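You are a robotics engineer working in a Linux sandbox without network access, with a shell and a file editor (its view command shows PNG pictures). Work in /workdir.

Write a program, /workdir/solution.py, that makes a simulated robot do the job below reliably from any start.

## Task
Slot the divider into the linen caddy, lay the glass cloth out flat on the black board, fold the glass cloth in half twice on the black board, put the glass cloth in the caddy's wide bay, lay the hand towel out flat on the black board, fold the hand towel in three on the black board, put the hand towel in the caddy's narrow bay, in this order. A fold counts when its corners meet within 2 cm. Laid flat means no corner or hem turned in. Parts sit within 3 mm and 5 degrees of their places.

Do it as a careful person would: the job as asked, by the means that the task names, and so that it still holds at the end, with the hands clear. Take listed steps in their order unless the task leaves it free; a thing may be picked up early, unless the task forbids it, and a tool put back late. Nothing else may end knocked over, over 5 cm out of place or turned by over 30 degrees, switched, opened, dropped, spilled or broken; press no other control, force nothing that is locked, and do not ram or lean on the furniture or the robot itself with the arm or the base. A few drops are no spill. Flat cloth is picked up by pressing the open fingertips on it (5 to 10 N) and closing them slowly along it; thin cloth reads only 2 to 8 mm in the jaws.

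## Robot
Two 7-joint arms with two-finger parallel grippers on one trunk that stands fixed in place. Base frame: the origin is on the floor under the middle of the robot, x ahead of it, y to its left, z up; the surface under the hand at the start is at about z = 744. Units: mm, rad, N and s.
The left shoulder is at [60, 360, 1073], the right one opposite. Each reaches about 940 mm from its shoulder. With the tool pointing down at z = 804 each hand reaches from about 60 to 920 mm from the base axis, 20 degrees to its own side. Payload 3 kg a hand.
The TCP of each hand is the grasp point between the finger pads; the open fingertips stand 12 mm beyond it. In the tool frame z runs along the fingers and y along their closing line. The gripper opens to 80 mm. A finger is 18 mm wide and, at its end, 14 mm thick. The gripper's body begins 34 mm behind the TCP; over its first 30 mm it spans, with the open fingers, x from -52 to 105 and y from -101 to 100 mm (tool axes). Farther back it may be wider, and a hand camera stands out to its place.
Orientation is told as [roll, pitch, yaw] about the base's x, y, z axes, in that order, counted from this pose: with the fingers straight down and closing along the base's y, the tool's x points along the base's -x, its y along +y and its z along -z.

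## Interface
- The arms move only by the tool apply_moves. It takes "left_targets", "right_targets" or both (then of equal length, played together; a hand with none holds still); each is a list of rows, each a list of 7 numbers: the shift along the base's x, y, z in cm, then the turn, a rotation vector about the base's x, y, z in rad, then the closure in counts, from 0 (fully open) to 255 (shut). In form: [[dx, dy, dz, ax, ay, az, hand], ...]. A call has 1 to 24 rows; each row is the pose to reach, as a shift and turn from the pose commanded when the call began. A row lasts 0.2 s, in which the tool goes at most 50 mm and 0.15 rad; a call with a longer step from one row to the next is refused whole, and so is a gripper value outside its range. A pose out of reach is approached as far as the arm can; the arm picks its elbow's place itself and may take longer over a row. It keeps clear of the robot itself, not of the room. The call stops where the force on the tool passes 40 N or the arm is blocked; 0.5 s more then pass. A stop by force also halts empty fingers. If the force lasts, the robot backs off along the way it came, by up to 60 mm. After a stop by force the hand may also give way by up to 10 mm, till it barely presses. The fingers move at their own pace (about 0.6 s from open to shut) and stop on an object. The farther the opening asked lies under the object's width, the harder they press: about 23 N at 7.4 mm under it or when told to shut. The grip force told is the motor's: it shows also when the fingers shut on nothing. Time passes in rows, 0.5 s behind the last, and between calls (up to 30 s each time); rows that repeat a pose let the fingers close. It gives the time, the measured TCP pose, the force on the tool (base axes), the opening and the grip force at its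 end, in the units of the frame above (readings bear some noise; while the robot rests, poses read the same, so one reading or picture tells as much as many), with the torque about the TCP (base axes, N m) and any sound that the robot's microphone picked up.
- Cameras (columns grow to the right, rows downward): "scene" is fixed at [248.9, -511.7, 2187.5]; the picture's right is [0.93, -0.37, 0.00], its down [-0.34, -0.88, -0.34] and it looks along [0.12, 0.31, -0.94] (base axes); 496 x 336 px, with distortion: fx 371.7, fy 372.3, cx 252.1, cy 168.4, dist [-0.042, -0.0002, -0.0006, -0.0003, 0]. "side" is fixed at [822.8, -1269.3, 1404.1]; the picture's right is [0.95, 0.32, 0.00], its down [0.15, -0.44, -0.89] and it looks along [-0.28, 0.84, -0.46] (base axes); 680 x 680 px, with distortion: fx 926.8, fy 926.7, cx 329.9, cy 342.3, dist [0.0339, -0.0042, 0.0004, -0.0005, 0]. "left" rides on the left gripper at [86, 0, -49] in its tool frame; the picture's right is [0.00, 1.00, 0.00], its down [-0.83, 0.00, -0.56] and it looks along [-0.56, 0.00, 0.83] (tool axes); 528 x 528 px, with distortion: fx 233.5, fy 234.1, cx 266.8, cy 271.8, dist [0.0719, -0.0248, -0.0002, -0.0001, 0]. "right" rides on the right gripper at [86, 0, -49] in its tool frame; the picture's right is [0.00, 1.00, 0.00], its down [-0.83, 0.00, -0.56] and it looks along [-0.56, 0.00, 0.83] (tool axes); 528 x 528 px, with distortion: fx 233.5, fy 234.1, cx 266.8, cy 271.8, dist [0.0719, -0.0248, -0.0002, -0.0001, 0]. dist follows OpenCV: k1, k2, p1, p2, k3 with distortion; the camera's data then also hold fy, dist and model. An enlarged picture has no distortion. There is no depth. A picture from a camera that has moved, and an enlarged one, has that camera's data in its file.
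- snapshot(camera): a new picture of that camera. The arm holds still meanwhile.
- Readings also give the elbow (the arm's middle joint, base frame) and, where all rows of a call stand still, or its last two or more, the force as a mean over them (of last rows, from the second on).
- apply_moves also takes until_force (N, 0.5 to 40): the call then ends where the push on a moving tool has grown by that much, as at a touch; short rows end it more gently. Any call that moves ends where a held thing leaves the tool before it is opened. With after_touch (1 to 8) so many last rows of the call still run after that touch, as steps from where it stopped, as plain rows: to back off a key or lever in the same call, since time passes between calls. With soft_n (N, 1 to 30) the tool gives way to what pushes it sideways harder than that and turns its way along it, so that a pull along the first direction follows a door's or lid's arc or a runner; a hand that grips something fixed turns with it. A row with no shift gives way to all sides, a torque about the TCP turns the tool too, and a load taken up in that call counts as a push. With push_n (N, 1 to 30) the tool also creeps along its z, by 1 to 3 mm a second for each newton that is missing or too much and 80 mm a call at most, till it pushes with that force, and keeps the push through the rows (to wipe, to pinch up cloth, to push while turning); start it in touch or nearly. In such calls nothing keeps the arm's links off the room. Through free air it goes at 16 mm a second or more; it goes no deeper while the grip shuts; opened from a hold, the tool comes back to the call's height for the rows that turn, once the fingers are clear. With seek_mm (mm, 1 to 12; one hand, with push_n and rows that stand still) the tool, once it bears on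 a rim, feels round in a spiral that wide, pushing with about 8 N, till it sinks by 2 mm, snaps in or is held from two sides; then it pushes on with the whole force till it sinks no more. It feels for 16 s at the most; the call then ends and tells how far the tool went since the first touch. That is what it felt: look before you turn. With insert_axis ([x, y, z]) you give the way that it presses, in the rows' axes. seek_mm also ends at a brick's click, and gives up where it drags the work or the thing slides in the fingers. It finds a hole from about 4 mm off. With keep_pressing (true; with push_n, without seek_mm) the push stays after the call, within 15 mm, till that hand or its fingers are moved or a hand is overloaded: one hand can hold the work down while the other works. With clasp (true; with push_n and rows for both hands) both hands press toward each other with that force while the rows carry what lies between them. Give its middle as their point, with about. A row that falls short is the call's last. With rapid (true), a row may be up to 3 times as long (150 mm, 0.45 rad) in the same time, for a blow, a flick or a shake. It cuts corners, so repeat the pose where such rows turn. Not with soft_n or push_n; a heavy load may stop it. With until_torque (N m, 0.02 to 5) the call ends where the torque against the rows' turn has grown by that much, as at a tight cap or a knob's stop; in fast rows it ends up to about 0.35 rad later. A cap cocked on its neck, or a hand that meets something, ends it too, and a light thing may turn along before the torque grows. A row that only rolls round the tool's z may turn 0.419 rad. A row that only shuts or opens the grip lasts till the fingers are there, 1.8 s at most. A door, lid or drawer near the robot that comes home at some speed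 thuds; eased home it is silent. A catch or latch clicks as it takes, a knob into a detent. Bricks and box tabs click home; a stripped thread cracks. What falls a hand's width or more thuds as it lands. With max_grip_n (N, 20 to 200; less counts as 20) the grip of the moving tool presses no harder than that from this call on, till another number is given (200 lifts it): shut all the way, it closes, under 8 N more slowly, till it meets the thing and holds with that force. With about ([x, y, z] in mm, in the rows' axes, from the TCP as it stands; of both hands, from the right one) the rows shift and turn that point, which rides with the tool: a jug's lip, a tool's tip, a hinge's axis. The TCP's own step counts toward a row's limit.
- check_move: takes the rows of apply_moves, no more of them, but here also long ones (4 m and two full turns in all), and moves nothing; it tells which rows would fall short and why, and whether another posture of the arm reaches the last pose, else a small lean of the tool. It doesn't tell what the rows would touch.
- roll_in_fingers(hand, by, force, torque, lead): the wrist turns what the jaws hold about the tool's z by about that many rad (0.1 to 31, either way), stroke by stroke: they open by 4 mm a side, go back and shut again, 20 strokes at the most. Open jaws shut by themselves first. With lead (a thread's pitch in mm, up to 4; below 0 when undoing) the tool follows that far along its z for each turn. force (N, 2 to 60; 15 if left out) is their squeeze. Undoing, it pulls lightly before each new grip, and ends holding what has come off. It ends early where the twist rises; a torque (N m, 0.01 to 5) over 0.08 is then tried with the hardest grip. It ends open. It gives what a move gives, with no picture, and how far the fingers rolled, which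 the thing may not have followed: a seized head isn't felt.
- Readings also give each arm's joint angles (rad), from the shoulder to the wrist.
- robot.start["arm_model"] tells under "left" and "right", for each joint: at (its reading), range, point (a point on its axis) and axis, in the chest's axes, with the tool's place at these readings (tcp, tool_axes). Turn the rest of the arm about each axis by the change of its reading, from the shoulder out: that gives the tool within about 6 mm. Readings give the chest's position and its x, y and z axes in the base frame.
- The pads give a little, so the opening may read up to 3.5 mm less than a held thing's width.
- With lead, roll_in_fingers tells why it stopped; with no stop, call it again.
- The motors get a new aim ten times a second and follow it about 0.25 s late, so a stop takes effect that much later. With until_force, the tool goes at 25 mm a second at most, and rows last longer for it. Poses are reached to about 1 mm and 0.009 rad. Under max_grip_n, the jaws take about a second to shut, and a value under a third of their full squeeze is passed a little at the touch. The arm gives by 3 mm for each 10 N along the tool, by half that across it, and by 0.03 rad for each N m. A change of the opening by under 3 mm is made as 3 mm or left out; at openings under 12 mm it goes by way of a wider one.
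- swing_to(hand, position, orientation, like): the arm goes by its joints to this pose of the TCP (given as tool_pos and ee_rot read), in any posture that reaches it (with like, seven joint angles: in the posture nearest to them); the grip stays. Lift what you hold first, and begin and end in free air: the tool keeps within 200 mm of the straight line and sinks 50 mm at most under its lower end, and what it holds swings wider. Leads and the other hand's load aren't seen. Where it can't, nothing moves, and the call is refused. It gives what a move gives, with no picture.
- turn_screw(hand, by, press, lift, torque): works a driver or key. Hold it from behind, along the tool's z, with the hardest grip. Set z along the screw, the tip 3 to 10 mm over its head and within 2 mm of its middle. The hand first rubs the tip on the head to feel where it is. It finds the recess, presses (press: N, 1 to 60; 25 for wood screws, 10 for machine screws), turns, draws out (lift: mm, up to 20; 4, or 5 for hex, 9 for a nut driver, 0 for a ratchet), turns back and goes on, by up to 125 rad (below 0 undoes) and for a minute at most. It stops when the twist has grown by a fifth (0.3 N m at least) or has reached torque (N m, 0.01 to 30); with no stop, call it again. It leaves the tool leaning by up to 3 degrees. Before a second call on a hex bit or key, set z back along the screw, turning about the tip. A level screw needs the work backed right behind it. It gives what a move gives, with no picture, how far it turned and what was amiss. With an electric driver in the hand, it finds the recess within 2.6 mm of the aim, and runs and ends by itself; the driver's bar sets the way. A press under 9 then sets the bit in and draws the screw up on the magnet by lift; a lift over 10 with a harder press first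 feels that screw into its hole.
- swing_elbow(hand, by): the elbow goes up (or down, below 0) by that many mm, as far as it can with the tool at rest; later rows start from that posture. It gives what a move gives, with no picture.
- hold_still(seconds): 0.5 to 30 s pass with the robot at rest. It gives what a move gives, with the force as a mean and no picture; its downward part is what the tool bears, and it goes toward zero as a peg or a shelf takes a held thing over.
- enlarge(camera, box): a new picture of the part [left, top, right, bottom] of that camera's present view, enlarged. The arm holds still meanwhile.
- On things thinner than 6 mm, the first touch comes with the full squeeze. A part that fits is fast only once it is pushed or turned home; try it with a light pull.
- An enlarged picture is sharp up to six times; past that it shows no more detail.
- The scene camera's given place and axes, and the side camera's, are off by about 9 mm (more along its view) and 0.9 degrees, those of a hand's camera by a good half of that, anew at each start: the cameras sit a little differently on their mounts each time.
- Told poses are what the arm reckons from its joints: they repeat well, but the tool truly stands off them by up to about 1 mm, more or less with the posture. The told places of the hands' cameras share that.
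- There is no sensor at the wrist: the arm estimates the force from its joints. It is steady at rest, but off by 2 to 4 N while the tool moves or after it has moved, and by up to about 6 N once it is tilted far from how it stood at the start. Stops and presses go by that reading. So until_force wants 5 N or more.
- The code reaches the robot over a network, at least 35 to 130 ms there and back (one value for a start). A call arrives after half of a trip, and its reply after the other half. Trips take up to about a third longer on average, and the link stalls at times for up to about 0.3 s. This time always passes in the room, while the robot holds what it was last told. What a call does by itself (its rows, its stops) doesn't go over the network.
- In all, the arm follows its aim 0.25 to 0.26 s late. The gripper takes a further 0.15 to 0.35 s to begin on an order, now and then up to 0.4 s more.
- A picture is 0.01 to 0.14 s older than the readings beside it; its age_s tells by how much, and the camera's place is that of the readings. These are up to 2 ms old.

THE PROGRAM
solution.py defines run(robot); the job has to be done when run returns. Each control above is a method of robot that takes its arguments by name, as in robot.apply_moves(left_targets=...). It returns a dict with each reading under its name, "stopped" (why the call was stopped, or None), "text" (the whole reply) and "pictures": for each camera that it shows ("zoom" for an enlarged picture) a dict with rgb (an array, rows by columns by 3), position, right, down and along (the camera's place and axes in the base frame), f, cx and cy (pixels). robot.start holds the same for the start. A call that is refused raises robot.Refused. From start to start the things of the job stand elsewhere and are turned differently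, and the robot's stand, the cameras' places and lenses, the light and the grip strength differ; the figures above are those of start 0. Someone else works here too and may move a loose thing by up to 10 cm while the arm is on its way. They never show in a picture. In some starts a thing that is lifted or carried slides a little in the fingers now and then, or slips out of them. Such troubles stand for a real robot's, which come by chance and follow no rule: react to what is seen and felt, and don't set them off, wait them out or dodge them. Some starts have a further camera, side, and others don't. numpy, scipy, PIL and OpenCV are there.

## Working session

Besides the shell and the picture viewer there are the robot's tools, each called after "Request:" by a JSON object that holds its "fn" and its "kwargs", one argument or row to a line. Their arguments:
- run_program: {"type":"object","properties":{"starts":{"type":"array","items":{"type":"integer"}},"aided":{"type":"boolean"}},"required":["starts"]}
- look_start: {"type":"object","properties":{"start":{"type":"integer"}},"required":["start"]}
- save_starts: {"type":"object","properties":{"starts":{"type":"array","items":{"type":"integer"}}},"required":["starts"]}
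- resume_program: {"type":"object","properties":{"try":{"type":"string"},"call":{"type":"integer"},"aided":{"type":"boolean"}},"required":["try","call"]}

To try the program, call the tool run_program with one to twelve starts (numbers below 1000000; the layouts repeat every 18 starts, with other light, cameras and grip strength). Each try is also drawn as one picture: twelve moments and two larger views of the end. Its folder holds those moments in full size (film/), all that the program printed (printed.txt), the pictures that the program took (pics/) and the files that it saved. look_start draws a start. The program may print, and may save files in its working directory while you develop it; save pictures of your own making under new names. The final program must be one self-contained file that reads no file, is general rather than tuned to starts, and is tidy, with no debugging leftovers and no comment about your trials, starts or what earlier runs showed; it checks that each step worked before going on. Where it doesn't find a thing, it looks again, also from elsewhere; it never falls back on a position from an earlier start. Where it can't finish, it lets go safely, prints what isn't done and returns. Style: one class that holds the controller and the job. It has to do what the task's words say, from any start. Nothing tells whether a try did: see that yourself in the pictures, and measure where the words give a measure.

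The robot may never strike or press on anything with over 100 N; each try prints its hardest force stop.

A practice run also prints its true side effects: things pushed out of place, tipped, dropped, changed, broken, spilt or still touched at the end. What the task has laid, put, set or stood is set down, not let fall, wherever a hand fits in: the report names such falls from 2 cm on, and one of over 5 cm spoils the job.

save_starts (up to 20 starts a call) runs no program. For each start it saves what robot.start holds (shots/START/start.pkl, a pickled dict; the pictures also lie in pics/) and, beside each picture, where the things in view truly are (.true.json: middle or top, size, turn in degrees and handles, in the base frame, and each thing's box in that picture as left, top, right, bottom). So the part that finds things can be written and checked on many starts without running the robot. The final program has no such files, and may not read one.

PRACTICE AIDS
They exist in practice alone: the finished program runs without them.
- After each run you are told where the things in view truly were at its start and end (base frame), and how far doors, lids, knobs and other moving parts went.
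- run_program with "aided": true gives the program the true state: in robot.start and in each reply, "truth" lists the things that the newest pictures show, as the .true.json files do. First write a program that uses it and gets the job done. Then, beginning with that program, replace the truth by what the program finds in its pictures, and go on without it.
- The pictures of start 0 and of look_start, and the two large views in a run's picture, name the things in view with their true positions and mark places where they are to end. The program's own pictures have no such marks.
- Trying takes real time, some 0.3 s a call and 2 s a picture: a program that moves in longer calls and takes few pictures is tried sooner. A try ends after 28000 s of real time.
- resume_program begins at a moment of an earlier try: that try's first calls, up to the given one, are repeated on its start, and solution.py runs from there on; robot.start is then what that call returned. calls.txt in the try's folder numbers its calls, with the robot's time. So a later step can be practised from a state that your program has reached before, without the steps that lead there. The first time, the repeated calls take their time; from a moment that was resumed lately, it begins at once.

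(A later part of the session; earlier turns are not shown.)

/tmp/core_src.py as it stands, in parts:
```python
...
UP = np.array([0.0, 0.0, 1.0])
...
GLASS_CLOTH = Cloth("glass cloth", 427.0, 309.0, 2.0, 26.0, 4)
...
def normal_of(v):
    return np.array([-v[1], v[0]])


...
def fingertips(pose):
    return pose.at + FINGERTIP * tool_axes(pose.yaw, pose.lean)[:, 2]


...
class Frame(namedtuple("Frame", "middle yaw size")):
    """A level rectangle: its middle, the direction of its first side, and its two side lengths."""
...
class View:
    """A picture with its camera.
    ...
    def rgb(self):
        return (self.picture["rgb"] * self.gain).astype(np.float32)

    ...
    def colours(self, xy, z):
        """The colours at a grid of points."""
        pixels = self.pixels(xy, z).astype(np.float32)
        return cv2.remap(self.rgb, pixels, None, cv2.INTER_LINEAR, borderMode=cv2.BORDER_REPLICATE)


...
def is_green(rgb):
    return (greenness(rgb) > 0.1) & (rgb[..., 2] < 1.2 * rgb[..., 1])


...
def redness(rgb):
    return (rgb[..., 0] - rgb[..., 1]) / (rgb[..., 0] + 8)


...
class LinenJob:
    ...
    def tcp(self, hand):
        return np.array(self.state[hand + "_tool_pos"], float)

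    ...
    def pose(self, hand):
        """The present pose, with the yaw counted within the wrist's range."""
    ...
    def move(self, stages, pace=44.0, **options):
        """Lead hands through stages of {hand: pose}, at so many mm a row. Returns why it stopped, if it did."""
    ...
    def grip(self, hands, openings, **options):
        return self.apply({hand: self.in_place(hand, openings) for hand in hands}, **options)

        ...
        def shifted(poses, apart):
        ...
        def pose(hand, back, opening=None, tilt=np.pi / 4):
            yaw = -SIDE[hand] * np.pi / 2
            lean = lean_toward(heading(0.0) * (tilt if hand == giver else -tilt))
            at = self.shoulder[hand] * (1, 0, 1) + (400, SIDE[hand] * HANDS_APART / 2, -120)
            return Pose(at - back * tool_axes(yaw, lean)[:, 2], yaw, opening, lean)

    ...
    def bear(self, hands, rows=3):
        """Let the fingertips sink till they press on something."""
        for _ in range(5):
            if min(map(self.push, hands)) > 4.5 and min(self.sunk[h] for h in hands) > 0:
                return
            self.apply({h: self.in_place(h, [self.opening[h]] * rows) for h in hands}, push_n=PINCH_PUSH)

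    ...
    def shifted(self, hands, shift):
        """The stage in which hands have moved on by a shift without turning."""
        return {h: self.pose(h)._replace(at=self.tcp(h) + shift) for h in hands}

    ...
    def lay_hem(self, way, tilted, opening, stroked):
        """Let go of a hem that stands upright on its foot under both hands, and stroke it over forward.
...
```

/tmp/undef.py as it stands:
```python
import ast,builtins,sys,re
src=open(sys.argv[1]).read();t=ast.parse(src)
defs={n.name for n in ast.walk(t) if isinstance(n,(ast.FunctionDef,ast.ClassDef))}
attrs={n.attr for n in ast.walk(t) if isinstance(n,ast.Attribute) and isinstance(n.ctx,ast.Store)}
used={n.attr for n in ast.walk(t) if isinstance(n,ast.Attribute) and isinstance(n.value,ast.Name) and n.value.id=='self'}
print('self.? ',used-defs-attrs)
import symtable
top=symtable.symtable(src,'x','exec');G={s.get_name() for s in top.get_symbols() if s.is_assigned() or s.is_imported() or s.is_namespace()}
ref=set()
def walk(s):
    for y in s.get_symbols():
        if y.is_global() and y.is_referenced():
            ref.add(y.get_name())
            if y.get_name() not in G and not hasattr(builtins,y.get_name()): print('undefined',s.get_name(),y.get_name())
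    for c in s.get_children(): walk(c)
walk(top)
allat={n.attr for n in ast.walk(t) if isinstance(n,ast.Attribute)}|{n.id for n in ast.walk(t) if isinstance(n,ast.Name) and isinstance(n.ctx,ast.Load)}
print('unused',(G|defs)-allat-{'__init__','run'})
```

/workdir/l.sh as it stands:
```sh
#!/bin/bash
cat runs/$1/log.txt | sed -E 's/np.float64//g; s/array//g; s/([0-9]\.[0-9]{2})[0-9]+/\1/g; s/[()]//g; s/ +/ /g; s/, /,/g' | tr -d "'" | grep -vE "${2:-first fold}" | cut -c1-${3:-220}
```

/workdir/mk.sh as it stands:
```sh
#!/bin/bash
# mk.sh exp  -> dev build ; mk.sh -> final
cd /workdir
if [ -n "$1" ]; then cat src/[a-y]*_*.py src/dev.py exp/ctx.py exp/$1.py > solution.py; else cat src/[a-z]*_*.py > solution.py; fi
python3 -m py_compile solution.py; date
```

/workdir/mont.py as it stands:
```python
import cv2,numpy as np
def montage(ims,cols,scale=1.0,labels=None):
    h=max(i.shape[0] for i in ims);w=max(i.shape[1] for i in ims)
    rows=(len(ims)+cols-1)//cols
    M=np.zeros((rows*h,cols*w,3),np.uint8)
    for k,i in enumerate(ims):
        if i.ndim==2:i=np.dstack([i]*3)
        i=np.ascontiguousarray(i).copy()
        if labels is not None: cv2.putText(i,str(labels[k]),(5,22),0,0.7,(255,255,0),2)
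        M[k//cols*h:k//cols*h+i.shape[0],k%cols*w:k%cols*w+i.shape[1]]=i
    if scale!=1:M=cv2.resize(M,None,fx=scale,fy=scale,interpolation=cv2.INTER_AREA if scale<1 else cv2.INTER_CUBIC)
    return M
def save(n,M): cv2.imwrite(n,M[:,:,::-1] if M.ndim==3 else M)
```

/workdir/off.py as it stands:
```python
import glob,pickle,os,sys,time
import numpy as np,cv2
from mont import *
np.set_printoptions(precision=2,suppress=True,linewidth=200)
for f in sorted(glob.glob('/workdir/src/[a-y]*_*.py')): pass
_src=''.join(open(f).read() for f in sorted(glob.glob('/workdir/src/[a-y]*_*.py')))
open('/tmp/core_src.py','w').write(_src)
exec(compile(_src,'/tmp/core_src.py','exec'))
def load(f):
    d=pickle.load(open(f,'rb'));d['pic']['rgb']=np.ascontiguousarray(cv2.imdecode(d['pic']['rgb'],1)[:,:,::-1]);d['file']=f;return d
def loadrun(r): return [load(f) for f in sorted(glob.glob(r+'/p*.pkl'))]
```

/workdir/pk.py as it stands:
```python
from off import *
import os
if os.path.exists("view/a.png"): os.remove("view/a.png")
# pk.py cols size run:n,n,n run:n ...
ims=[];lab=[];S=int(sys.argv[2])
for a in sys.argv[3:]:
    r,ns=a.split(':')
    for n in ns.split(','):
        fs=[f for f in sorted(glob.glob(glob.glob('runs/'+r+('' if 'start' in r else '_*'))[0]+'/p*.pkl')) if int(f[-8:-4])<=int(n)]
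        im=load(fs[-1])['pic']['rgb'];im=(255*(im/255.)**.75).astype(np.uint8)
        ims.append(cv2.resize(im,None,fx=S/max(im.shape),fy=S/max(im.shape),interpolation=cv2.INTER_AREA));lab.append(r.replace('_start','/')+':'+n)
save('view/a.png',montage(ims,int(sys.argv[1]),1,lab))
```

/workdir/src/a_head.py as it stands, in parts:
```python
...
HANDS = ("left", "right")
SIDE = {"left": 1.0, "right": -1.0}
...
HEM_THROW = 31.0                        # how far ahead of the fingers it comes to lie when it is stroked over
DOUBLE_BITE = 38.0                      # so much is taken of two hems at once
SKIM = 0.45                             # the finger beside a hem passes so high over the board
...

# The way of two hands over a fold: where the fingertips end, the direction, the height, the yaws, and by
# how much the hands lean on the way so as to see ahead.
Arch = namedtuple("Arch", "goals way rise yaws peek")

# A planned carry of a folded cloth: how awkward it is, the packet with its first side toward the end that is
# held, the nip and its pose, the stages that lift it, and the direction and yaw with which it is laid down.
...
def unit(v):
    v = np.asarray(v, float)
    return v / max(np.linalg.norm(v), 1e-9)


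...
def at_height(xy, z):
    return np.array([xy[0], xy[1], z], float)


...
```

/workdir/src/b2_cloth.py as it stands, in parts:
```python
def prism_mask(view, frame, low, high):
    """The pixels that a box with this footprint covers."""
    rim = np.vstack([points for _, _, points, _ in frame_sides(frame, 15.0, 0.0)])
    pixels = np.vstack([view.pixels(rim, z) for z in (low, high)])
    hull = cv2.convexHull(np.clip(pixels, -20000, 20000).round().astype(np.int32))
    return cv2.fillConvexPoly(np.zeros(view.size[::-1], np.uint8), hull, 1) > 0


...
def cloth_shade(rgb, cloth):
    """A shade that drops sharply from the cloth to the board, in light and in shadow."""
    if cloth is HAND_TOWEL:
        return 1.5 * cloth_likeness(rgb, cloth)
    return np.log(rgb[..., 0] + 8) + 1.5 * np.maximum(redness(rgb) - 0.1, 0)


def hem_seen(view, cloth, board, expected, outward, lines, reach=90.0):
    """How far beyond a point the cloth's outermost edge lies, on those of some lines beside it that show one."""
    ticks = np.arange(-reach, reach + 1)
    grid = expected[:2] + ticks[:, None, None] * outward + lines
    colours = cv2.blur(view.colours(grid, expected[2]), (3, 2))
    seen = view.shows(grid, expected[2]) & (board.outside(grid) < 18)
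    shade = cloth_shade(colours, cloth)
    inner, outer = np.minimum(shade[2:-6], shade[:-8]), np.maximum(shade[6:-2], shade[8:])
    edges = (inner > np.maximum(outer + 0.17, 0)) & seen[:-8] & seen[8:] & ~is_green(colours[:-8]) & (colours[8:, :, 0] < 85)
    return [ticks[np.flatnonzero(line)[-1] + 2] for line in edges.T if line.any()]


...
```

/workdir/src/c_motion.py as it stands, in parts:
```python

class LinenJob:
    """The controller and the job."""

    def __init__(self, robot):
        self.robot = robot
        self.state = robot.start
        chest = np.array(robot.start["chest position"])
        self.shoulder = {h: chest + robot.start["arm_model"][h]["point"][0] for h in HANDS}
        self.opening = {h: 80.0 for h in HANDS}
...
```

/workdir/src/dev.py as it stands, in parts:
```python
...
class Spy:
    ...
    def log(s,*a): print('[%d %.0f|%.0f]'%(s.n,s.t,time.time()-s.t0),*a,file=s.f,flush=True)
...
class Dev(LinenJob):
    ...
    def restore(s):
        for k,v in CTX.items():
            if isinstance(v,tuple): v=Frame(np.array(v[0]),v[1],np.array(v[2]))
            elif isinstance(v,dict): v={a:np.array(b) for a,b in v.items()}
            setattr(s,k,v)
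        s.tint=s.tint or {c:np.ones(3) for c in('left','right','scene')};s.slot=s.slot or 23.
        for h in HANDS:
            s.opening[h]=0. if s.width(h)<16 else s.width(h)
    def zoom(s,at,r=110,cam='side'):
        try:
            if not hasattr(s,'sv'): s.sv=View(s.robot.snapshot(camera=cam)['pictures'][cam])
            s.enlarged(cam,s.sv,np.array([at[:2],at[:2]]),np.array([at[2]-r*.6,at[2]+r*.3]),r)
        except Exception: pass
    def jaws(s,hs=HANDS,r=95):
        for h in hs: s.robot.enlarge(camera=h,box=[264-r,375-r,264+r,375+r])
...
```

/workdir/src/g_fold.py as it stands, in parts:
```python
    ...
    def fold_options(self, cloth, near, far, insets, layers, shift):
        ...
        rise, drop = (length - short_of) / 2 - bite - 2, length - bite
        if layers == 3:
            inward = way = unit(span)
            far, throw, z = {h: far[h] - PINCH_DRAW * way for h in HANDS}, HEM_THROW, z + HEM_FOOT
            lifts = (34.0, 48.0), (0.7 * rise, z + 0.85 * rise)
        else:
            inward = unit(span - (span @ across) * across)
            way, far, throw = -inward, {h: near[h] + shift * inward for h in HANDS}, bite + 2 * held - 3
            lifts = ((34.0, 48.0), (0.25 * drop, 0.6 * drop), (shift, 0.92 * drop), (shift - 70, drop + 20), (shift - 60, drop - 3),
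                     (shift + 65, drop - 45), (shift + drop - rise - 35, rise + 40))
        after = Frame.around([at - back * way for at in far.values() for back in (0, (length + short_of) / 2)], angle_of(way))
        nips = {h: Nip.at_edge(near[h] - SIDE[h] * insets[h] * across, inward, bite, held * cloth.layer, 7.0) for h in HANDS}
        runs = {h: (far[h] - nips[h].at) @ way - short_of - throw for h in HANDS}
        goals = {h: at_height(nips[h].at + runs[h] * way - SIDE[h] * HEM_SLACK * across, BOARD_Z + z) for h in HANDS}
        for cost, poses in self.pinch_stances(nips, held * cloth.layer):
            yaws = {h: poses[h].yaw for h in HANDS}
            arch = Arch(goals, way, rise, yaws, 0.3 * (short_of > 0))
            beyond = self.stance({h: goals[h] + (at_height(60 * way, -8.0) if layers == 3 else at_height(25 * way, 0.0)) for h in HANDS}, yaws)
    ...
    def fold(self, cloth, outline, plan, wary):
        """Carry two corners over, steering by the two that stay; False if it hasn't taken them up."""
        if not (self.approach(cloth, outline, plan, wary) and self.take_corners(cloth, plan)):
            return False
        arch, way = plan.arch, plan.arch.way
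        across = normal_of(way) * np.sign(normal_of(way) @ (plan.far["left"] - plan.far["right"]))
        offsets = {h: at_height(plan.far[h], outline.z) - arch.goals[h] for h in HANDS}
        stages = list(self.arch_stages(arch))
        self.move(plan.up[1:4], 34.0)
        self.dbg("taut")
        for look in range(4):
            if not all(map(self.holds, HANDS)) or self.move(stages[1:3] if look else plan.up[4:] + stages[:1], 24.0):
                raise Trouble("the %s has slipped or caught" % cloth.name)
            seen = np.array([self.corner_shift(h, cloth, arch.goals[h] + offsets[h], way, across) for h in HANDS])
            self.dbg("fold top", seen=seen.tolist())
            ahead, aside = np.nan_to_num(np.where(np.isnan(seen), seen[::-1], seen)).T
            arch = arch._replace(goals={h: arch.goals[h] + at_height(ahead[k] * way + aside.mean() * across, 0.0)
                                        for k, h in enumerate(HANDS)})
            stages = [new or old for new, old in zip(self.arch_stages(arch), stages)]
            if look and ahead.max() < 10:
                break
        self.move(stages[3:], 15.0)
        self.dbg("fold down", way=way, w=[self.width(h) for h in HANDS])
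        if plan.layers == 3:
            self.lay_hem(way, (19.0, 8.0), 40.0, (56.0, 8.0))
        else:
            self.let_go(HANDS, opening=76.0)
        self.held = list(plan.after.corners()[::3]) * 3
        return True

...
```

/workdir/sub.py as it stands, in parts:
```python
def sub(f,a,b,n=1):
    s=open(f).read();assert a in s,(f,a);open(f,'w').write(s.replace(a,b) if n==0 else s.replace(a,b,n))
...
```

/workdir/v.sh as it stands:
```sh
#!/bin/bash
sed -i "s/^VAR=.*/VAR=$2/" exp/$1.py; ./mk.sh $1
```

```bash
cd /workdir; ./l.sh '085*' xxx 260; cat > lastp.sh <<'E'
#!/bin/bash
# lastp.sh COLS SIZE [from] : all pictures of the newest run
r=$(ls -d runs/* | tail -1); n=$(ls $r/p*.pkl | xargs -n1 basename | sed 's/p0*//;s/.pkl//' | awk -v f=${3:-0} -v t=${4:-9999} '$1>=f&&$1<=t' | paste -sd,)
python3 pk.py $1 $2 $(basename $r):$n
E
chmod +x lastp.sh; ./lastp.sh 5 380 10
```

```text
[3 293|5] DBG measured {layers: 2,size: [215.,312.],errors: [-1.7,-2.7,2.9,11.6],blunt: 3.41,strays: 5.02} [[458,-522,746],[384,-222,752],[386,-223,757],[469,-516,757]] 0.51
[3 293|6] second fold 0.87
[6 296|12] DBG pair {shown: 0.98,count: 1036} [[458,-522,746],[384,-222,752],[386,-223,757],[469,-516,757]] 0.51
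[9 301|28] felt {left: 1.0,1.8,right: 1.0,1.9}
[10 303|37] pinched [left,True,2.64,2.1,42.0,8.4,right,True,3.14,1.8,41.8,7.3]
[11 303|41] lifted [1.8,1.8]
[13 304|48] DBG behind {hand: left,shade: [0.0,0.06,0.09,0.13],w: 1.8,f: 41.5} [[477,-510,746],[398,-260,796],[396,-262,801],[488,-502,757]] 0.44
[14 304|49] DBG behind {hand: right,shade: [-0.54,-0.33,-0.3,-0.25],w: 1.8,f: 41.4} [[477,-510,746],[398,-260,796],[396,-261,801],[488,-502,757]] 0.44
[17 308|70] DBG taut {} [[383,-212,748],[382,-203,1056],[380,-204,1061],[403,-225,753]] 0.07
[20 312|95] DBG fold top {seen: [[-52.0,1.0],[39.0,5.0]]} [[391,-223,748],[440,-405,880],[438,-407,884],[402,-238,747]] 0.32
[21 316|114] STOPPED stopped in row 9 right hand: the force on the tool passed its limit at 40 N the readings are from after the stop; the commanded pose is now the measured one
[21 316|114] EXC Traceback most recent call last:
 File "solution.py",line 2073,in run
 try: j.main
 ~~~~~~^^
 File "solution.py",line 2102,in main
 p=s.fold_againc,P._replacesize=np.[215.,312.]
 File "solution.py",line 1854,in fold_again
 elif self.foldcloth,outline,plan,attempt % 3 < 2:
 ~~~~~~~~~^^^^^^^^^^^^^^^^^^^^^^^^^^^^^^^^^^^^^^^
 File "solution.py",line 1821,in fold
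 raise Trouble"the %s has slipped or caught" % cloth.name
<run_path>.Trouble: the glass cloth has slipped or caught

[21 316|114] END
```

View /workdir/view/a.png

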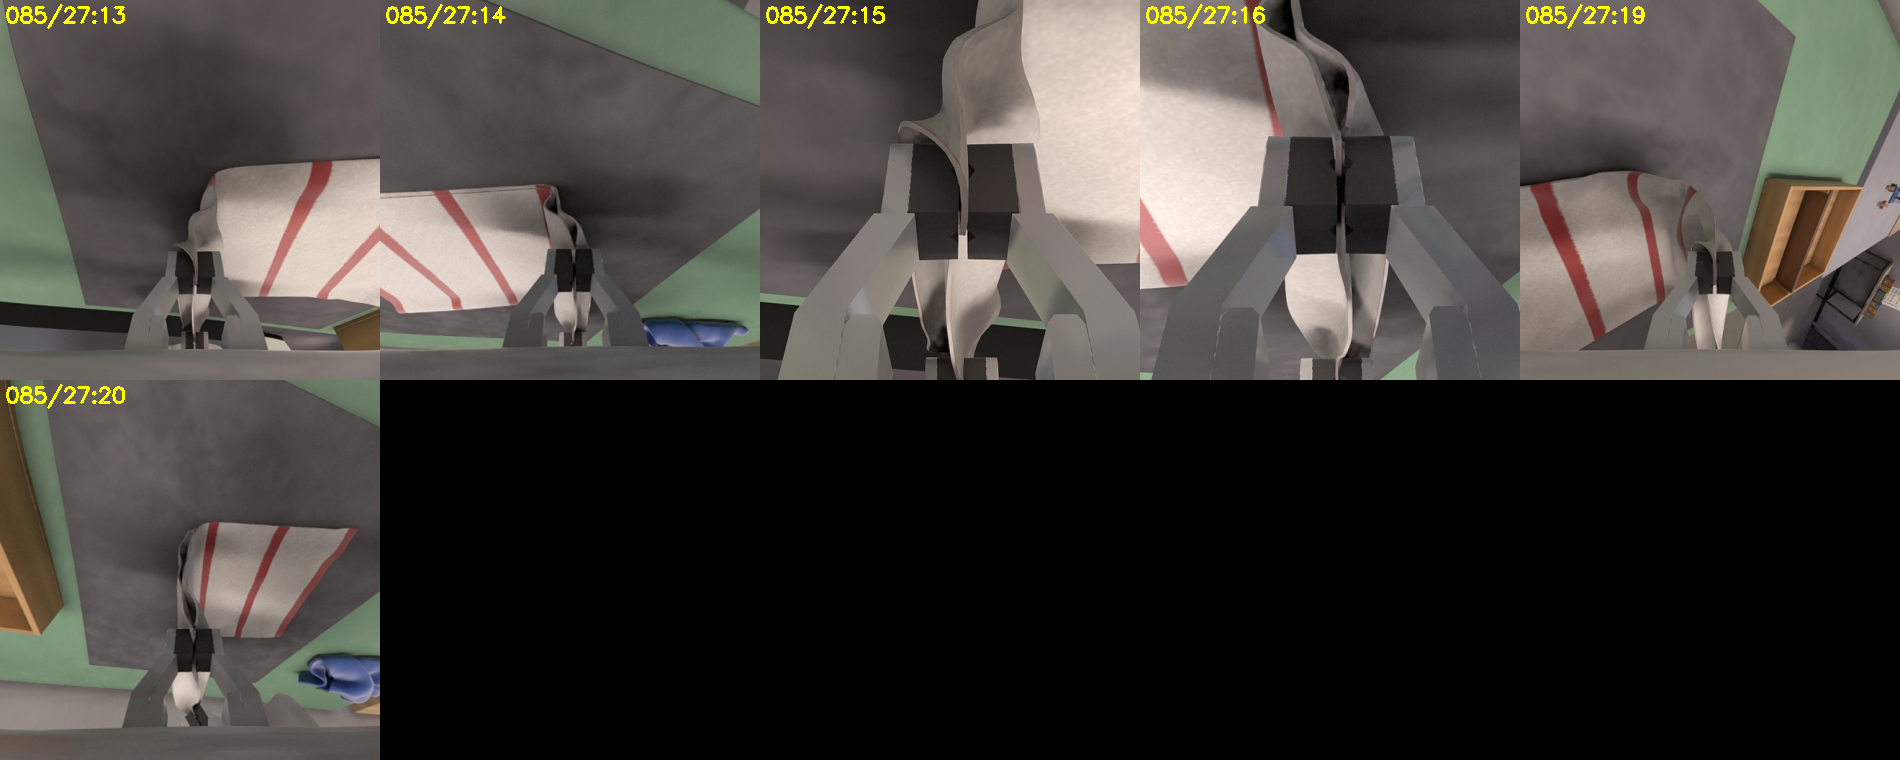

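```bash
cd /workdir && cat off.py | head -40; cat > t18.py <<'E'
from off import *
import pickle
for f in ('runs/085_start27/p0019.pkl','runs/085_start27/p0020.pkl','runs/083_start27/p0056.pkl'):
    d=pickle.load(open(f,'rb'));p=dict(d['pic']);p['rgb']=cv2.imdecode(p['rgb'],1)[:,:,::-1]
    e=d['extra'];h=d['cam'];v=View(p,e['mount'][h],e['tint'][h]);rgb=v.rgb
    top=is_green(cv2.blur(rgb,(5,5)))&prism_mask(v,Frame(*e['table']),740,740);v.gain=v.gain*100/np.percentile(rgb[top][:,1],60)
    print(h,d['state'][h+'_tool_pos'],d['state'][h+'_ee_rot'],top.sum())
    print(v.rgb[270,::24].round().astype(int).T)
E
python3 t18.py
```

```text
import glob,pickle,os,sys,time
import numpy as np,cv2
from mont import *
np.set_printoptions(precision=2,suppress=True,linewidth=200)
for f in sorted(glob.glob('/workdir/src/[a-y]*_*.py')): pass
_src=''.join(open(f).read() for f in sorted(glob.glob('/workdir/src/[a-y]*_*.py')))
open('/tmp/core_src.py','w').write(_src)
exec(compile(_src,'/tmp/core_src.py','exec'))
def load(f):
    d=pickle.load(open(f,'rb'));d['pic']['rgb']=np.ascontiguousarray(cv2.imdecode(d['pic']['rgb'],1)[:,:,::-1]);d['file']=f;return d
def loadrun(r): return [load(f) for f in sorted(glob.glob(r+'/p*.pkl'))]
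left [603.8, -351.6, 885.4] [0.599, 0.146, -2.82] 39876
[[ 78  61  73  76  91  81  68  61  55  54  42  61  59  57  34  53 109  29  66  60 105 103]
 [ 79  26  63  75  90  80  68  61  55  56  25  60  59  56  25  40  82  17  48  39 106 105]
 [ 76  26  60  71  84  74  63  58  53  51  23  60  59  57  14  23  52   9  36  19 108 106]]
right [454.1, -402.0, 887.3] [0.002, -0.08, 0.281] 39475
[[132  61  54  46  69  55  62  57  55  46  29  70  90 120 115  78 103  97  95  43  44  44]
 [ 97  45  42  37  94  53  61  57  55  44  28  71  39 118 113  28 100  95  94  41  42  43]
 [ 56  25  24  20  71  55  60  57  55  45  28  67  38 111 104  27  93  89  88  41  43  44]]
left [591.6, -323.8, 779.4] [0.55, 0.05, -2.864] 6770
[[22 22 21 22 20 19 18 18 56 52 57 54 60 76 42 52 52 55 52 45 51 54]
 [22 22 21 22 19 19 17 17 55 51 56 53 59 76 42 51 53 56 52 35 39 41]
 [22 21 21 22 20 18 18 18 51 47 52 50 55 70 42 51 53 56 52 20 23 25]]
```

```bash
cd /workdir && cat > /tmp/p.py <<'E'
from sub import *
sub('src/b2_cloth.py'," & (colours[8:, :, 0] < 85)\n","\n")
sub('src/b2_cloth.py',"+ 1.5 * np.maximum(redness(rgb) - 0.1, 0)","+ 0.6 * np.maximum(redness(rgb) - 0.1, 0)")
sub('src/b2_cloth.py',"& seen[:-8] & seen[8:] & ~is_green(colours[:-8])\n    return [ticks","& seen[:-8] & seen[8:] & seen[len(seen) // 2] & ~is_green(colours[:-8])\n    return [ticks")
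sub('src/g_fold.py',"""(shift, 0.92 * drop), (shift - 70, drop + 20), (shift - 60, drop - 3),
                     (shift + 65, drop - 45), (shift + drop - rise - 35, rise + 40))""","""(shift + 20, 0.92 * drop), (shift - 42, drop + 20), (shift - 32, drop - 3),
                     (shift + 93, drop - 45), (shift + drop - rise - 7, rise + 40))""")
sub('src/g_fold.py',"""            arch = arch._replace(goals={h: arch.goals[h] + at_height(ahead[k] * way + aside.mean() * across, 0.0)
                                        for k, h in enumerate(HANDS)})
""","""            arch = arch.moved(np.outer(ahead, way) + aside.mean() * across)
""")
sub('src/a_head.py',"""# The way of two hands over a fold: where the fingertips end, the direction, the height, the yaws, and by
# how much the hands lean on the way so as to see ahead.
Arch = namedtuple("Arch", "goals way rise yaws peek")

""","")
sub('src/a_head.py',"""class LinenJob:""",'''class Arch(namedtuple("Arch", "goals way rise yaws peek")):
    """The way of two hands over a fold: where the fingertips end, the direction, the height, the yaws, and by
    how much the hands lean on the way so as to see ahead."""

    def moved(self, shifts):
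        """The arch with its two goals shifted, but as far apart as before."""
        left, right = (self.goals[hand] + at_height(shift, 0.0) for hand, shift in zip(HANDS, shifts))
        half = unit(left - right) * np.linalg.norm(self.goals["left"] - self.goals["right"]) / 2
        return self._replace(goals={hand: (left + right) / 2 + SIDE[hand] * half for hand in HANDS})


class LinenJob:''')
sub('src/a_head.py',"DOUBLE_BITE = 38.0","DOUBLE_BITE = 28.0")
E
PYTHONPATH=. python3 /tmp/p.py; ./v.sh e31 28
```

```text
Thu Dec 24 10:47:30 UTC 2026Traceback (most recent call last):
  File "/tmp/p.py", line 17, in <module>
    sub('src/a_head.py',"""class LinenJob:""",'''class Arch(namedtuple("Arch", "goals way rise yaws peek")):
    ~~~^^^^^^^^^^^^^^^^^^^^^^^^^^^^^^^^^^^^^^^^^^^^^^^^^^^^^^^^^^^^^^^^^^^^^^^^^^^^^^^^^^^^^^^^^^^^^^^^^^^^^
        """The way of two hands over a fold: where the fingertips end, the direction, the height, the yaws, and by
        ^^^^^^^^^^^^^^^^^^^^^^^^^^^^^^^^^^^^^^^^^^^^^^^^^^^^^^^^^^^^^^^^^^^^^^^^^^^^^^^^^^^^^^^^^^^^^^^^^^^^^^^^^^
    ...<8 lines>...
    
    
    class LinenJob:''')
    ^^^^^^^^^^^^^^^^^^^
  File "/workdir/sub.py", line 2, in sub
    s=open(f).read();assert a in s,(f,a);open(f,'w').write(s.replace(a,b) if n==0 else s.replace(a,b,n))
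                            ^^^^^^
AssertionError: ('src/a_head.py', 'class LinenJob:')
```

Request:
{"fn": "resume_program", "kwargs": {
  "try": "083_start27",
  "call": 174,
  "aided": true
}}

```text
start 27: the program ran to its end; ended at 293 s after 3 calls; force stops 0; side effects: none; picture: runs/086_start27/film.png
truly, at the start (base frame, mm): divider middle [741.0, -730.0, 766.0], turned 18.0 degrees; glass cloth middle [471.0, 39.0, 774.0], its own corners [[492.0, 18.0, 741.0], [493.0, -76.0, 757.0], [534.0, 0.0, 755.0], [405.0, 177.0, 741.0]], 16% lying open; black board top [575.0, -322.0, 744.0], turned -90.0 degrees; caddy's wide bay top [480.0, -836.0, 746.0], turned -90.0 degrees; hand towel middle [689.0, 56.0, 761.0], its own corners [[715.0, 52.0, 743.0], [744.0, -43.0, 765.0], [772.0, 33.0, 761.0], [710.0, 181.0, 746.0]], 31% lying open; caddy's narrow bay top [480.0, -651.0, 746.0], turned -90.0 degrees; linen caddy middle [480.0, -755.0, 767.0], turned -90.0 degrees
truly, at the end (base frame, mm): divider middle [479.0, -733.0, 772.0], turned 90.0 degrees; glass cloth middle [522.0, -343.0, 746.0], its own corners [[458.0, -522.0, 746.0], [384.0, -222.0, 752.0], [386.0, -223.0, 757.0], [469.0, -516.0, 757.0]], 51% lying open; black board top [575.0, -322.0, 744.0], turned -90.0 degrees; caddy's wide bay top [478.0, -836.0, 746.0], turned -90.0 degrees; hand towel middle [689.0, 56.0, 761.0], its own corners [[715.0, 52.0, 743.0], [744.0, -43.0, 765.0], [772.0, 33.0, 761.0], [710.0, 181.0, 746.0]], 31% lying open; caddy's narrow bay top [478.0, -651.0, 746.0], turned -90.0 degrees
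```

```bash
cd /workdir; ./l.sh '086*' xxx 260; ./lastp.sh 5 380 15
```

```text
[3 293|5] DBG measured {layers: 2,size: [215.,312.],errors: [-1.9,-2.8,2.9,11.6],blunt: 3.42,strays: 4.96} [[458,-522,746],[384,-222,752],[386,-223,757],[469,-516,757]] 0.51
[3 293|5] EXC Traceback most recent call last:
 File "solution.py",line 2068,in run
 try: j.main
 ~~~~~~^^
 File "solution.py",line 2097,in main
 p=s.fold_againc,P._replacesize=np.[215.,312.]
 File "solution.py",line 1843,in fold_again
 plan = self.plan_foldcloth,corners,cloth.layers if self.board.outsidecorners.max < -10 else None
 ~~~~~~~~~~~~~~^^^^^^^^^^^^^^^^^^^^^^^^^^^^^^
 File "solution.py",line 1778,in plan_fold
 options += self.fold_optionscloth,near,far,inset,layers,shift
 File "solution.py",line 1757,in fold_options
 arch = Archgoals,way,rise,yaws,0.3 * short_of > 0
 ^^^^
NameError: name Arch is not defined

[3 293|5] ENDTraceback (most recent call last):
  File "/workdir/pk.py", line 9, in <module>
    fs=[f for f in sorted(glob.glob(glob.glob('runs/'+r+('' if 'start' in r else '_*'))[0]+'/p*.pkl')) if int(f[-8:-4])<=int(n)]
                                                                                                                         ~~~^^^
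ValueError: invalid literal for int() with base 10: ''
```

View /workdir/view/a.png

```text
The path /workdir/view/a.png does not exist. Please provide a valid path.
```

```bash
cd /workdir && cat >> src/a_head.py <<'E'


class Arch(namedtuple("Arch", "goals way rise yaws peek")):
    """The way of two hands over a fold: where the fingertips end, the direction, the height, the yaws, and by
    how much the hands lean on the way so as to see ahead."""

    def moved(self, shifts):
        """The arch with its two goals shifted, but as far apart as before."""
        left, right = (self.goals[hand] + at_height(shift, 0.0) for hand, shift in zip(HANDS, shifts))
        half = unit(left - right) * np.linalg.norm(self.goals["left"] - self.goals["right"]) / 2
        return self._replace(goals={hand: (left + right) / 2 + SIDE[hand] * half for hand in HANDS})
E
sed -i 's/DOUBLE_BITE = 38.0/DOUBLE_BITE = 28.0/' src/a_head.py; tail -28 src/a_head.py | head -20; head -3 src/b1_view.py; ./v.sh e31 28;python3 /tmp/undef.py solution.py
```

```text
def fingertips(pose):
    return pose.at + FINGERTIP * tool_axes(pose.yaw, pose.lean)[:, 2]


class Nip(namedtuple("Nip", "at closing opening dip cost astride", defaults=(0.0, 0.0, False))):
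    """A way to pinch cloth: where, along what line and from what opening the fingers close, by what angle the
    finger behind dips under the one ahead, how much less it is liked than the best way, and whether both
    fingers stand beside the cloth."""

    @staticmethod
    def at_edge(at, inward, bite, thickness, gap=9.0):
        """One finger on the cloth and one beside it, which turns the edge up between them."""
        return Nip(at + (bite - gap) / 2 * inward, inward, bite + gap, (thickness + 1) / (bite + gap + FINGER))

    def fingers(self):
        return self.at + np.outer((1, -1), self.closing) * (self.opening + FINGER) / 2



class Arch(namedtuple("Arch", "goals way rise yaws peek")):

class Frame(namedtuple("Frame", "middle yaw size")):
    """A level rectangle: its middle, the direction of its first side, and its two side lengths."""
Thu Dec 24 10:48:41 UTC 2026
self.?  {'rounds', 'yaw', 'at', 'leeway', 'flipcost', '_replace', 'closing', 'tries', 'goals'}
unused {'work', 'json', '__getattr__'}
```

Request:
{"fn": "resume_program", "kwargs": {
  "try": "083_start27",
  "call": 174,
  "aided": true
}}

```text
start 27: the program ran to its end; ended at 329 s after 36 calls; force stops 0; side effects: none; picture: runs/087_start27/film.png
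truly, at the start (base frame, mm): divider middle [741.0, -730.0, 766.0], turned 18.0 degrees; glass cloth middle [471.0, 39.0, 774.0], its own corners [[492.0, 18.0, 741.0], [493.0, -76.0, 757.0], [534.0, 0.0, 755.0], [405.0, 177.0, 741.0]], 16% lying open; black board top [575.0, -322.0, 744.0], turned -90.0 degrees; caddy's wide bay top [480.0, -836.0, 746.0], turned -90.0 degrees; hand towel middle [689.0, 56.0, 761.0], its own corners [[715.0, 52.0, 743.0], [744.0, -43.0, 765.0], [772.0, 33.0, 761.0], [710.0, 181.0, 746.0]], 31% lying open; caddy's narrow bay top [480.0, -651.0, 746.0], turned -90.0 degrees; linen caddy middle [480.0, -755.0, 767.0], turned -90.0 degrees
truly, at the end (base frame, mm): divider middle [479.0, -733.0, 772.0], turned 90.0 degrees; glass cloth middle [509.0, -268.0, 749.0], its own corners [[389.0, -202.0, 745.0], [390.0, -229.0, 767.0], [397.0, -229.0, 764.0], [407.0, -216.0, 745.0]], 28% lying open; black board top [575.0, -322.0, 744.0], turned -90.0 degrees; caddy's wide bay top [478.0, -836.0, 746.0], turned -90.0 degrees; hand towel middle [689.0, 56.0, 761.0], its own corners [[715.0, 52.0, 743.0], [744.0, -43.0, 765.0], [772.0, 33.0, 761.0], [710.0, 181.0, 746.0]], 31% lying open; caddy's narrow bay top [478.0, -651.0, 746.0], turned -90.0 degrees
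```

```bash
cd /workdir; ./l.sh '087*' xxx 260; ./lastp.sh 5 380 15
```

```text
[3 293|5] DBG measured {layers: 2,size: [215.,312.],errors: [-1.9,-2.8,2.9,11.6],blunt: 3.42,strays: 5.01} [[458,-522,746],[384,-222,752],[386,-223,757],[469,-516,757]] 0.51
[3 293|6] second fold 0.88
[6 297|13] DBG pair {shown: 1.0,count: 1038} [[458,-522,746],[384,-222,752],[386,-223,757],[469,-516,757]] 0.51
[9 302|26] felt {left: 1.0,1.9,right: 0.8,2.4}
[10 304|36] pinched [left,True,3.04,1.8,41.5,6.7,right,True,5.35,1.8,41.8,4.6]
[11 305|43] lifted [1.8,1.8]
[13 306|51] DBG behind {hand: left,shade: [-0.03,0.02,0.06,0.09],w: 1.8,f: 41.6} [[476,-509,745],[397,-260,802],[396,-260,807],[487,-502,757]] 0.45
[14 306|52] DBG behind {hand: right,shade: [-0.53,-0.33,-0.3,-0.27],w: 1.8,f: 41.8} [[476,-509,745],[398,-260,802],[396,-260,807],[487,-502,757]] 0.45
[17 311|72] DBG taut {} [[377,-187,752],[377,-187,1061],[376,-188,1066],[402,-197,755]] 0.08
[20 314|96] DBG fold top {seen: [[nan,nan],[7.0,4.0]]} [[388,-207,745],[429,-362,884],[427,-363,888],[407,-219,747]] 0.3
[23 318|119] DBG fold top {seen: [[-19.0,6.0],[-1.0,-1.0]]} [[388,-207,745],[401,-250,780],[400,-250,785],[407,-219,747]] 0.27
[24 320|131] DBG fold down {way: [-0.3,1. ],w: [1.8,1.8]} [[389,-202,745],[401,-236,767],[400,-237,771],[408,-215,745]] 0.27
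[31 322|150] DBG open30 {} [[389,-202,745],[391,-228,767],[397,-229,765],[407,-216,745]] 0.27
[36 328|173] DBG measured {layers: 4,size: [158.2,213.1],errors: [0.7,7.7,0.2,0.3],blunt: 8.54,strays: 12.31} [[389,-202,745],[390,-229,767],[397,-229,764],[407,-216,745]] 0.28
[36 328|173] END
```

View /workdir/view/a.png

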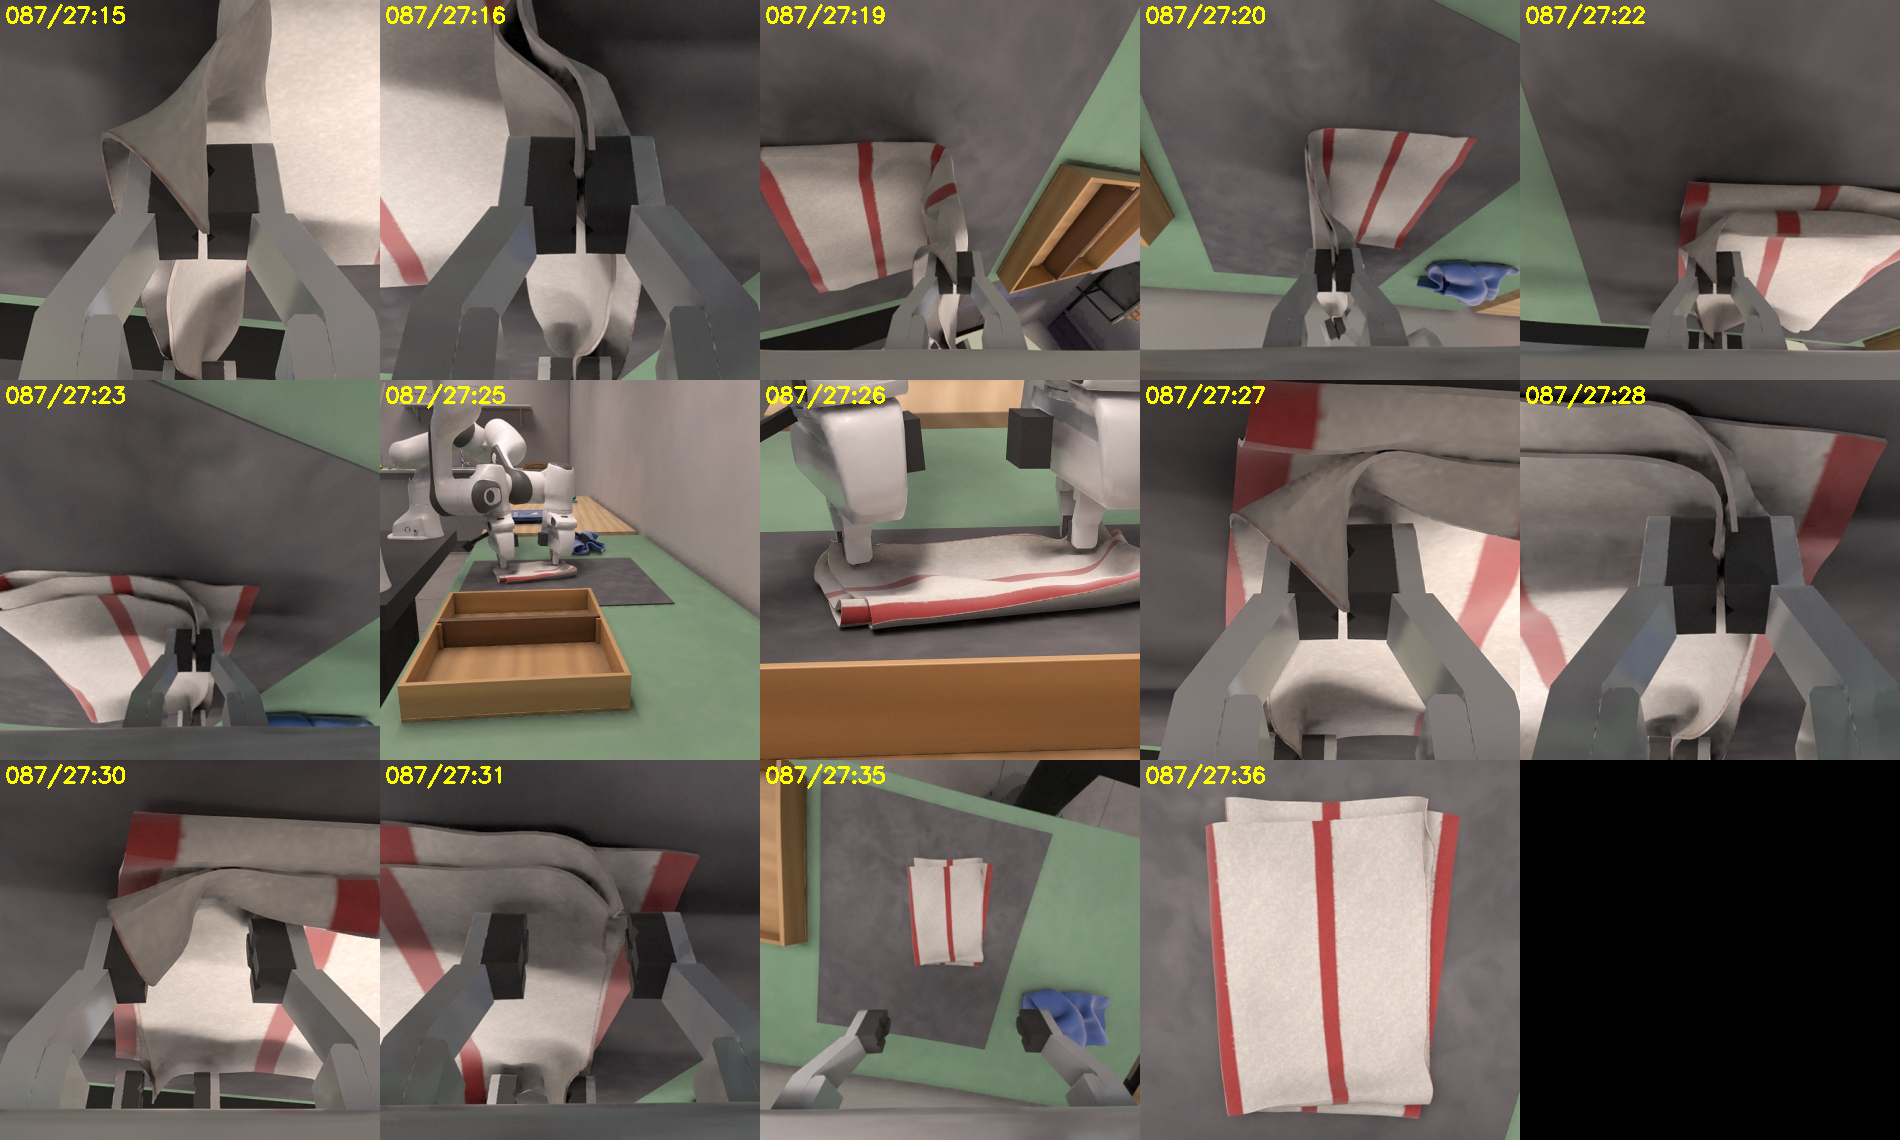

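```bash
cd /workdir && cat > exp/e32.py <<'E'
VAR=0
class Exp(Dev):
    sidepics=();tries=1;rounds=1;leeway=80;fine=True
    def dbg(s,tag,**kw):
        if tag=='stroked': s.jaws(r=150)
        if tag not in('tilted','opened'):super().dbg(tag,**kw)
    def main(s):
        s.restore();c=GLASS_CLOTH;s.cur=c.name
        way=unit(normal_of((s.tcp('left')-s.tcp('right'))[:2]))
        s.lay_hem(way,(1,0),36.,(42,2))
        s.robot.snapshot(camera='left');s.robot.snapshot(camera='right');s.dbg('end');s.zoom(np.array([480,-230,750.]),130)
E
./v.sh e32 0
```

```text
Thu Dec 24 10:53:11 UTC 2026
```

Request:
{"fn": "resume_program", "kwargs": {
  "try": "087_start27",
  "call": 198,
  "aided": true
}}

```text
start 27: the program ran to its end; ended at 326 s after 11 calls; force stops 0; side effects: none; picture: runs/088_start27/film.png
truly, at the start (base frame, mm): divider middle [741.0, -730.0, 766.0], turned 18.0 degrees; glass cloth middle [471.0, 39.0, 774.0], its own corners [[492.0, 18.0, 741.0], [493.0, -76.0, 757.0], [534.0, 0.0, 755.0], [405.0, 177.0, 741.0]], 16% lying open; black board top [575.0, -322.0, 744.0], turned -90.0 degrees; caddy's wide bay top [480.0, -836.0, 746.0], turned -90.0 degrees; hand towel middle [689.0, 56.0, 761.0], its own corners [[715.0, 52.0, 743.0], [744.0, -43.0, 765.0], [772.0, 33.0, 761.0], [710.0, 181.0, 746.0]], 31% lying open; caddy's narrow bay top [480.0, -651.0, 746.0], turned -90.0 degrees; linen caddy middle [480.0, -755.0, 767.0], turned -90.0 degrees
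truly, at the end (base frame, mm): divider middle [479.0, -733.0, 772.0], turned 90.0 degrees; glass cloth middle [509.0, -267.0, 749.0], its own corners [[389.0, -200.0, 745.0], [387.0, -225.0, 764.0], [395.0, -226.0, 762.0], [407.0, -214.0, 745.0]], 28% lying open; black board top [575.0, -322.0, 744.0], turned -90.0 degrees; caddy's wide bay top [478.0, -836.0, 746.0], turned -90.0 degrees; hand towel middle [689.0, 56.0, 761.0], its own corners [[715.0, 52.0, 743.0], [744.0, -43.0, 765.0], [772.0, 33.0, 761.0], [710.0, 181.0, 746.0]], 31% lying open; caddy's narrow bay top [478.0, -651.0, 746.0], turned -90.0 degrees
```

```bash
cd /workdir; ./l.sh '088*' xxx 260; ./lastp.sh 4 420 0
```

```text
[6 324|30] DBG stroked {} [[389,-200,745],[385,-222,759],[394,-223,758],[407,-214,745]] 0.28
[9 326|38] DBG end {} [[389,-200,745],[387,-225,764],[395,-226,762],[407,-214,745]] 0.28
[11 326|41] END
```

View /workdir/view/a.png

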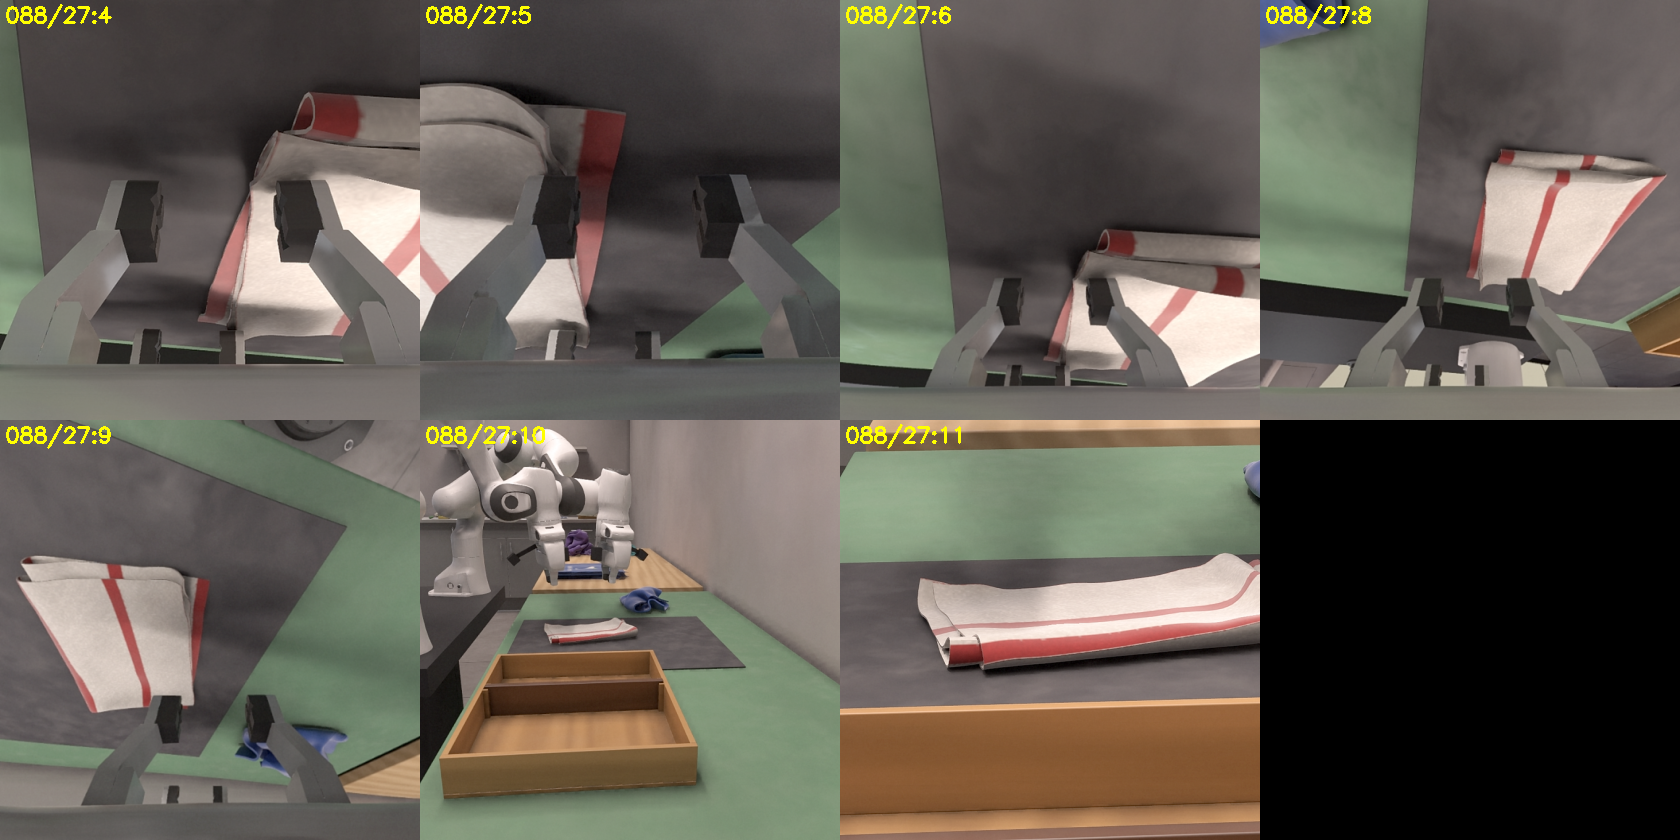

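```bash
cd /workdir && cat > exp/e32.py <<'E'
VAR=0
class Exp(Dev):
    sidepics=();tries=1;rounds=1;leeway=80;fine=True
    def main(s):
        s.restore();c=GLASS_CLOTH;s.cur=c.name
        way=unit(normal_of((s.tcp('left')-s.tcp('right'))[:2]))
        s.log([fingertips(s.pose(h)) for h in HANDS],way)
        s.move([s.shifted(HANDS,at_height(15*way,-3))],10.)
        s.grip(HANDS,[36.])
        s.robot.snapshot(camera='right');s.dbg('open')
        s.move([s.shifted(HANDS,at_height(24*way,-1.5))],12.)
        s.robot.snapshot(camera='right');s.dbg('stroke')
        s.bear(HANDS)
        s.log([fingertips(s.pose(h)) for h in HANDS])
        s.jaws(r=150);s.dbg('press')
        s.move([s.shifted(HANDS,60*UP)],20.)
        s.robot.snapshot(camera='left');s.robot.snapshot(camera='right');s.dbg('end');s.zoom(np.array([480,-230,750.]),130)
E
./v.sh e32 0
```

```text
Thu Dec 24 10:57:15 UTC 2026
```

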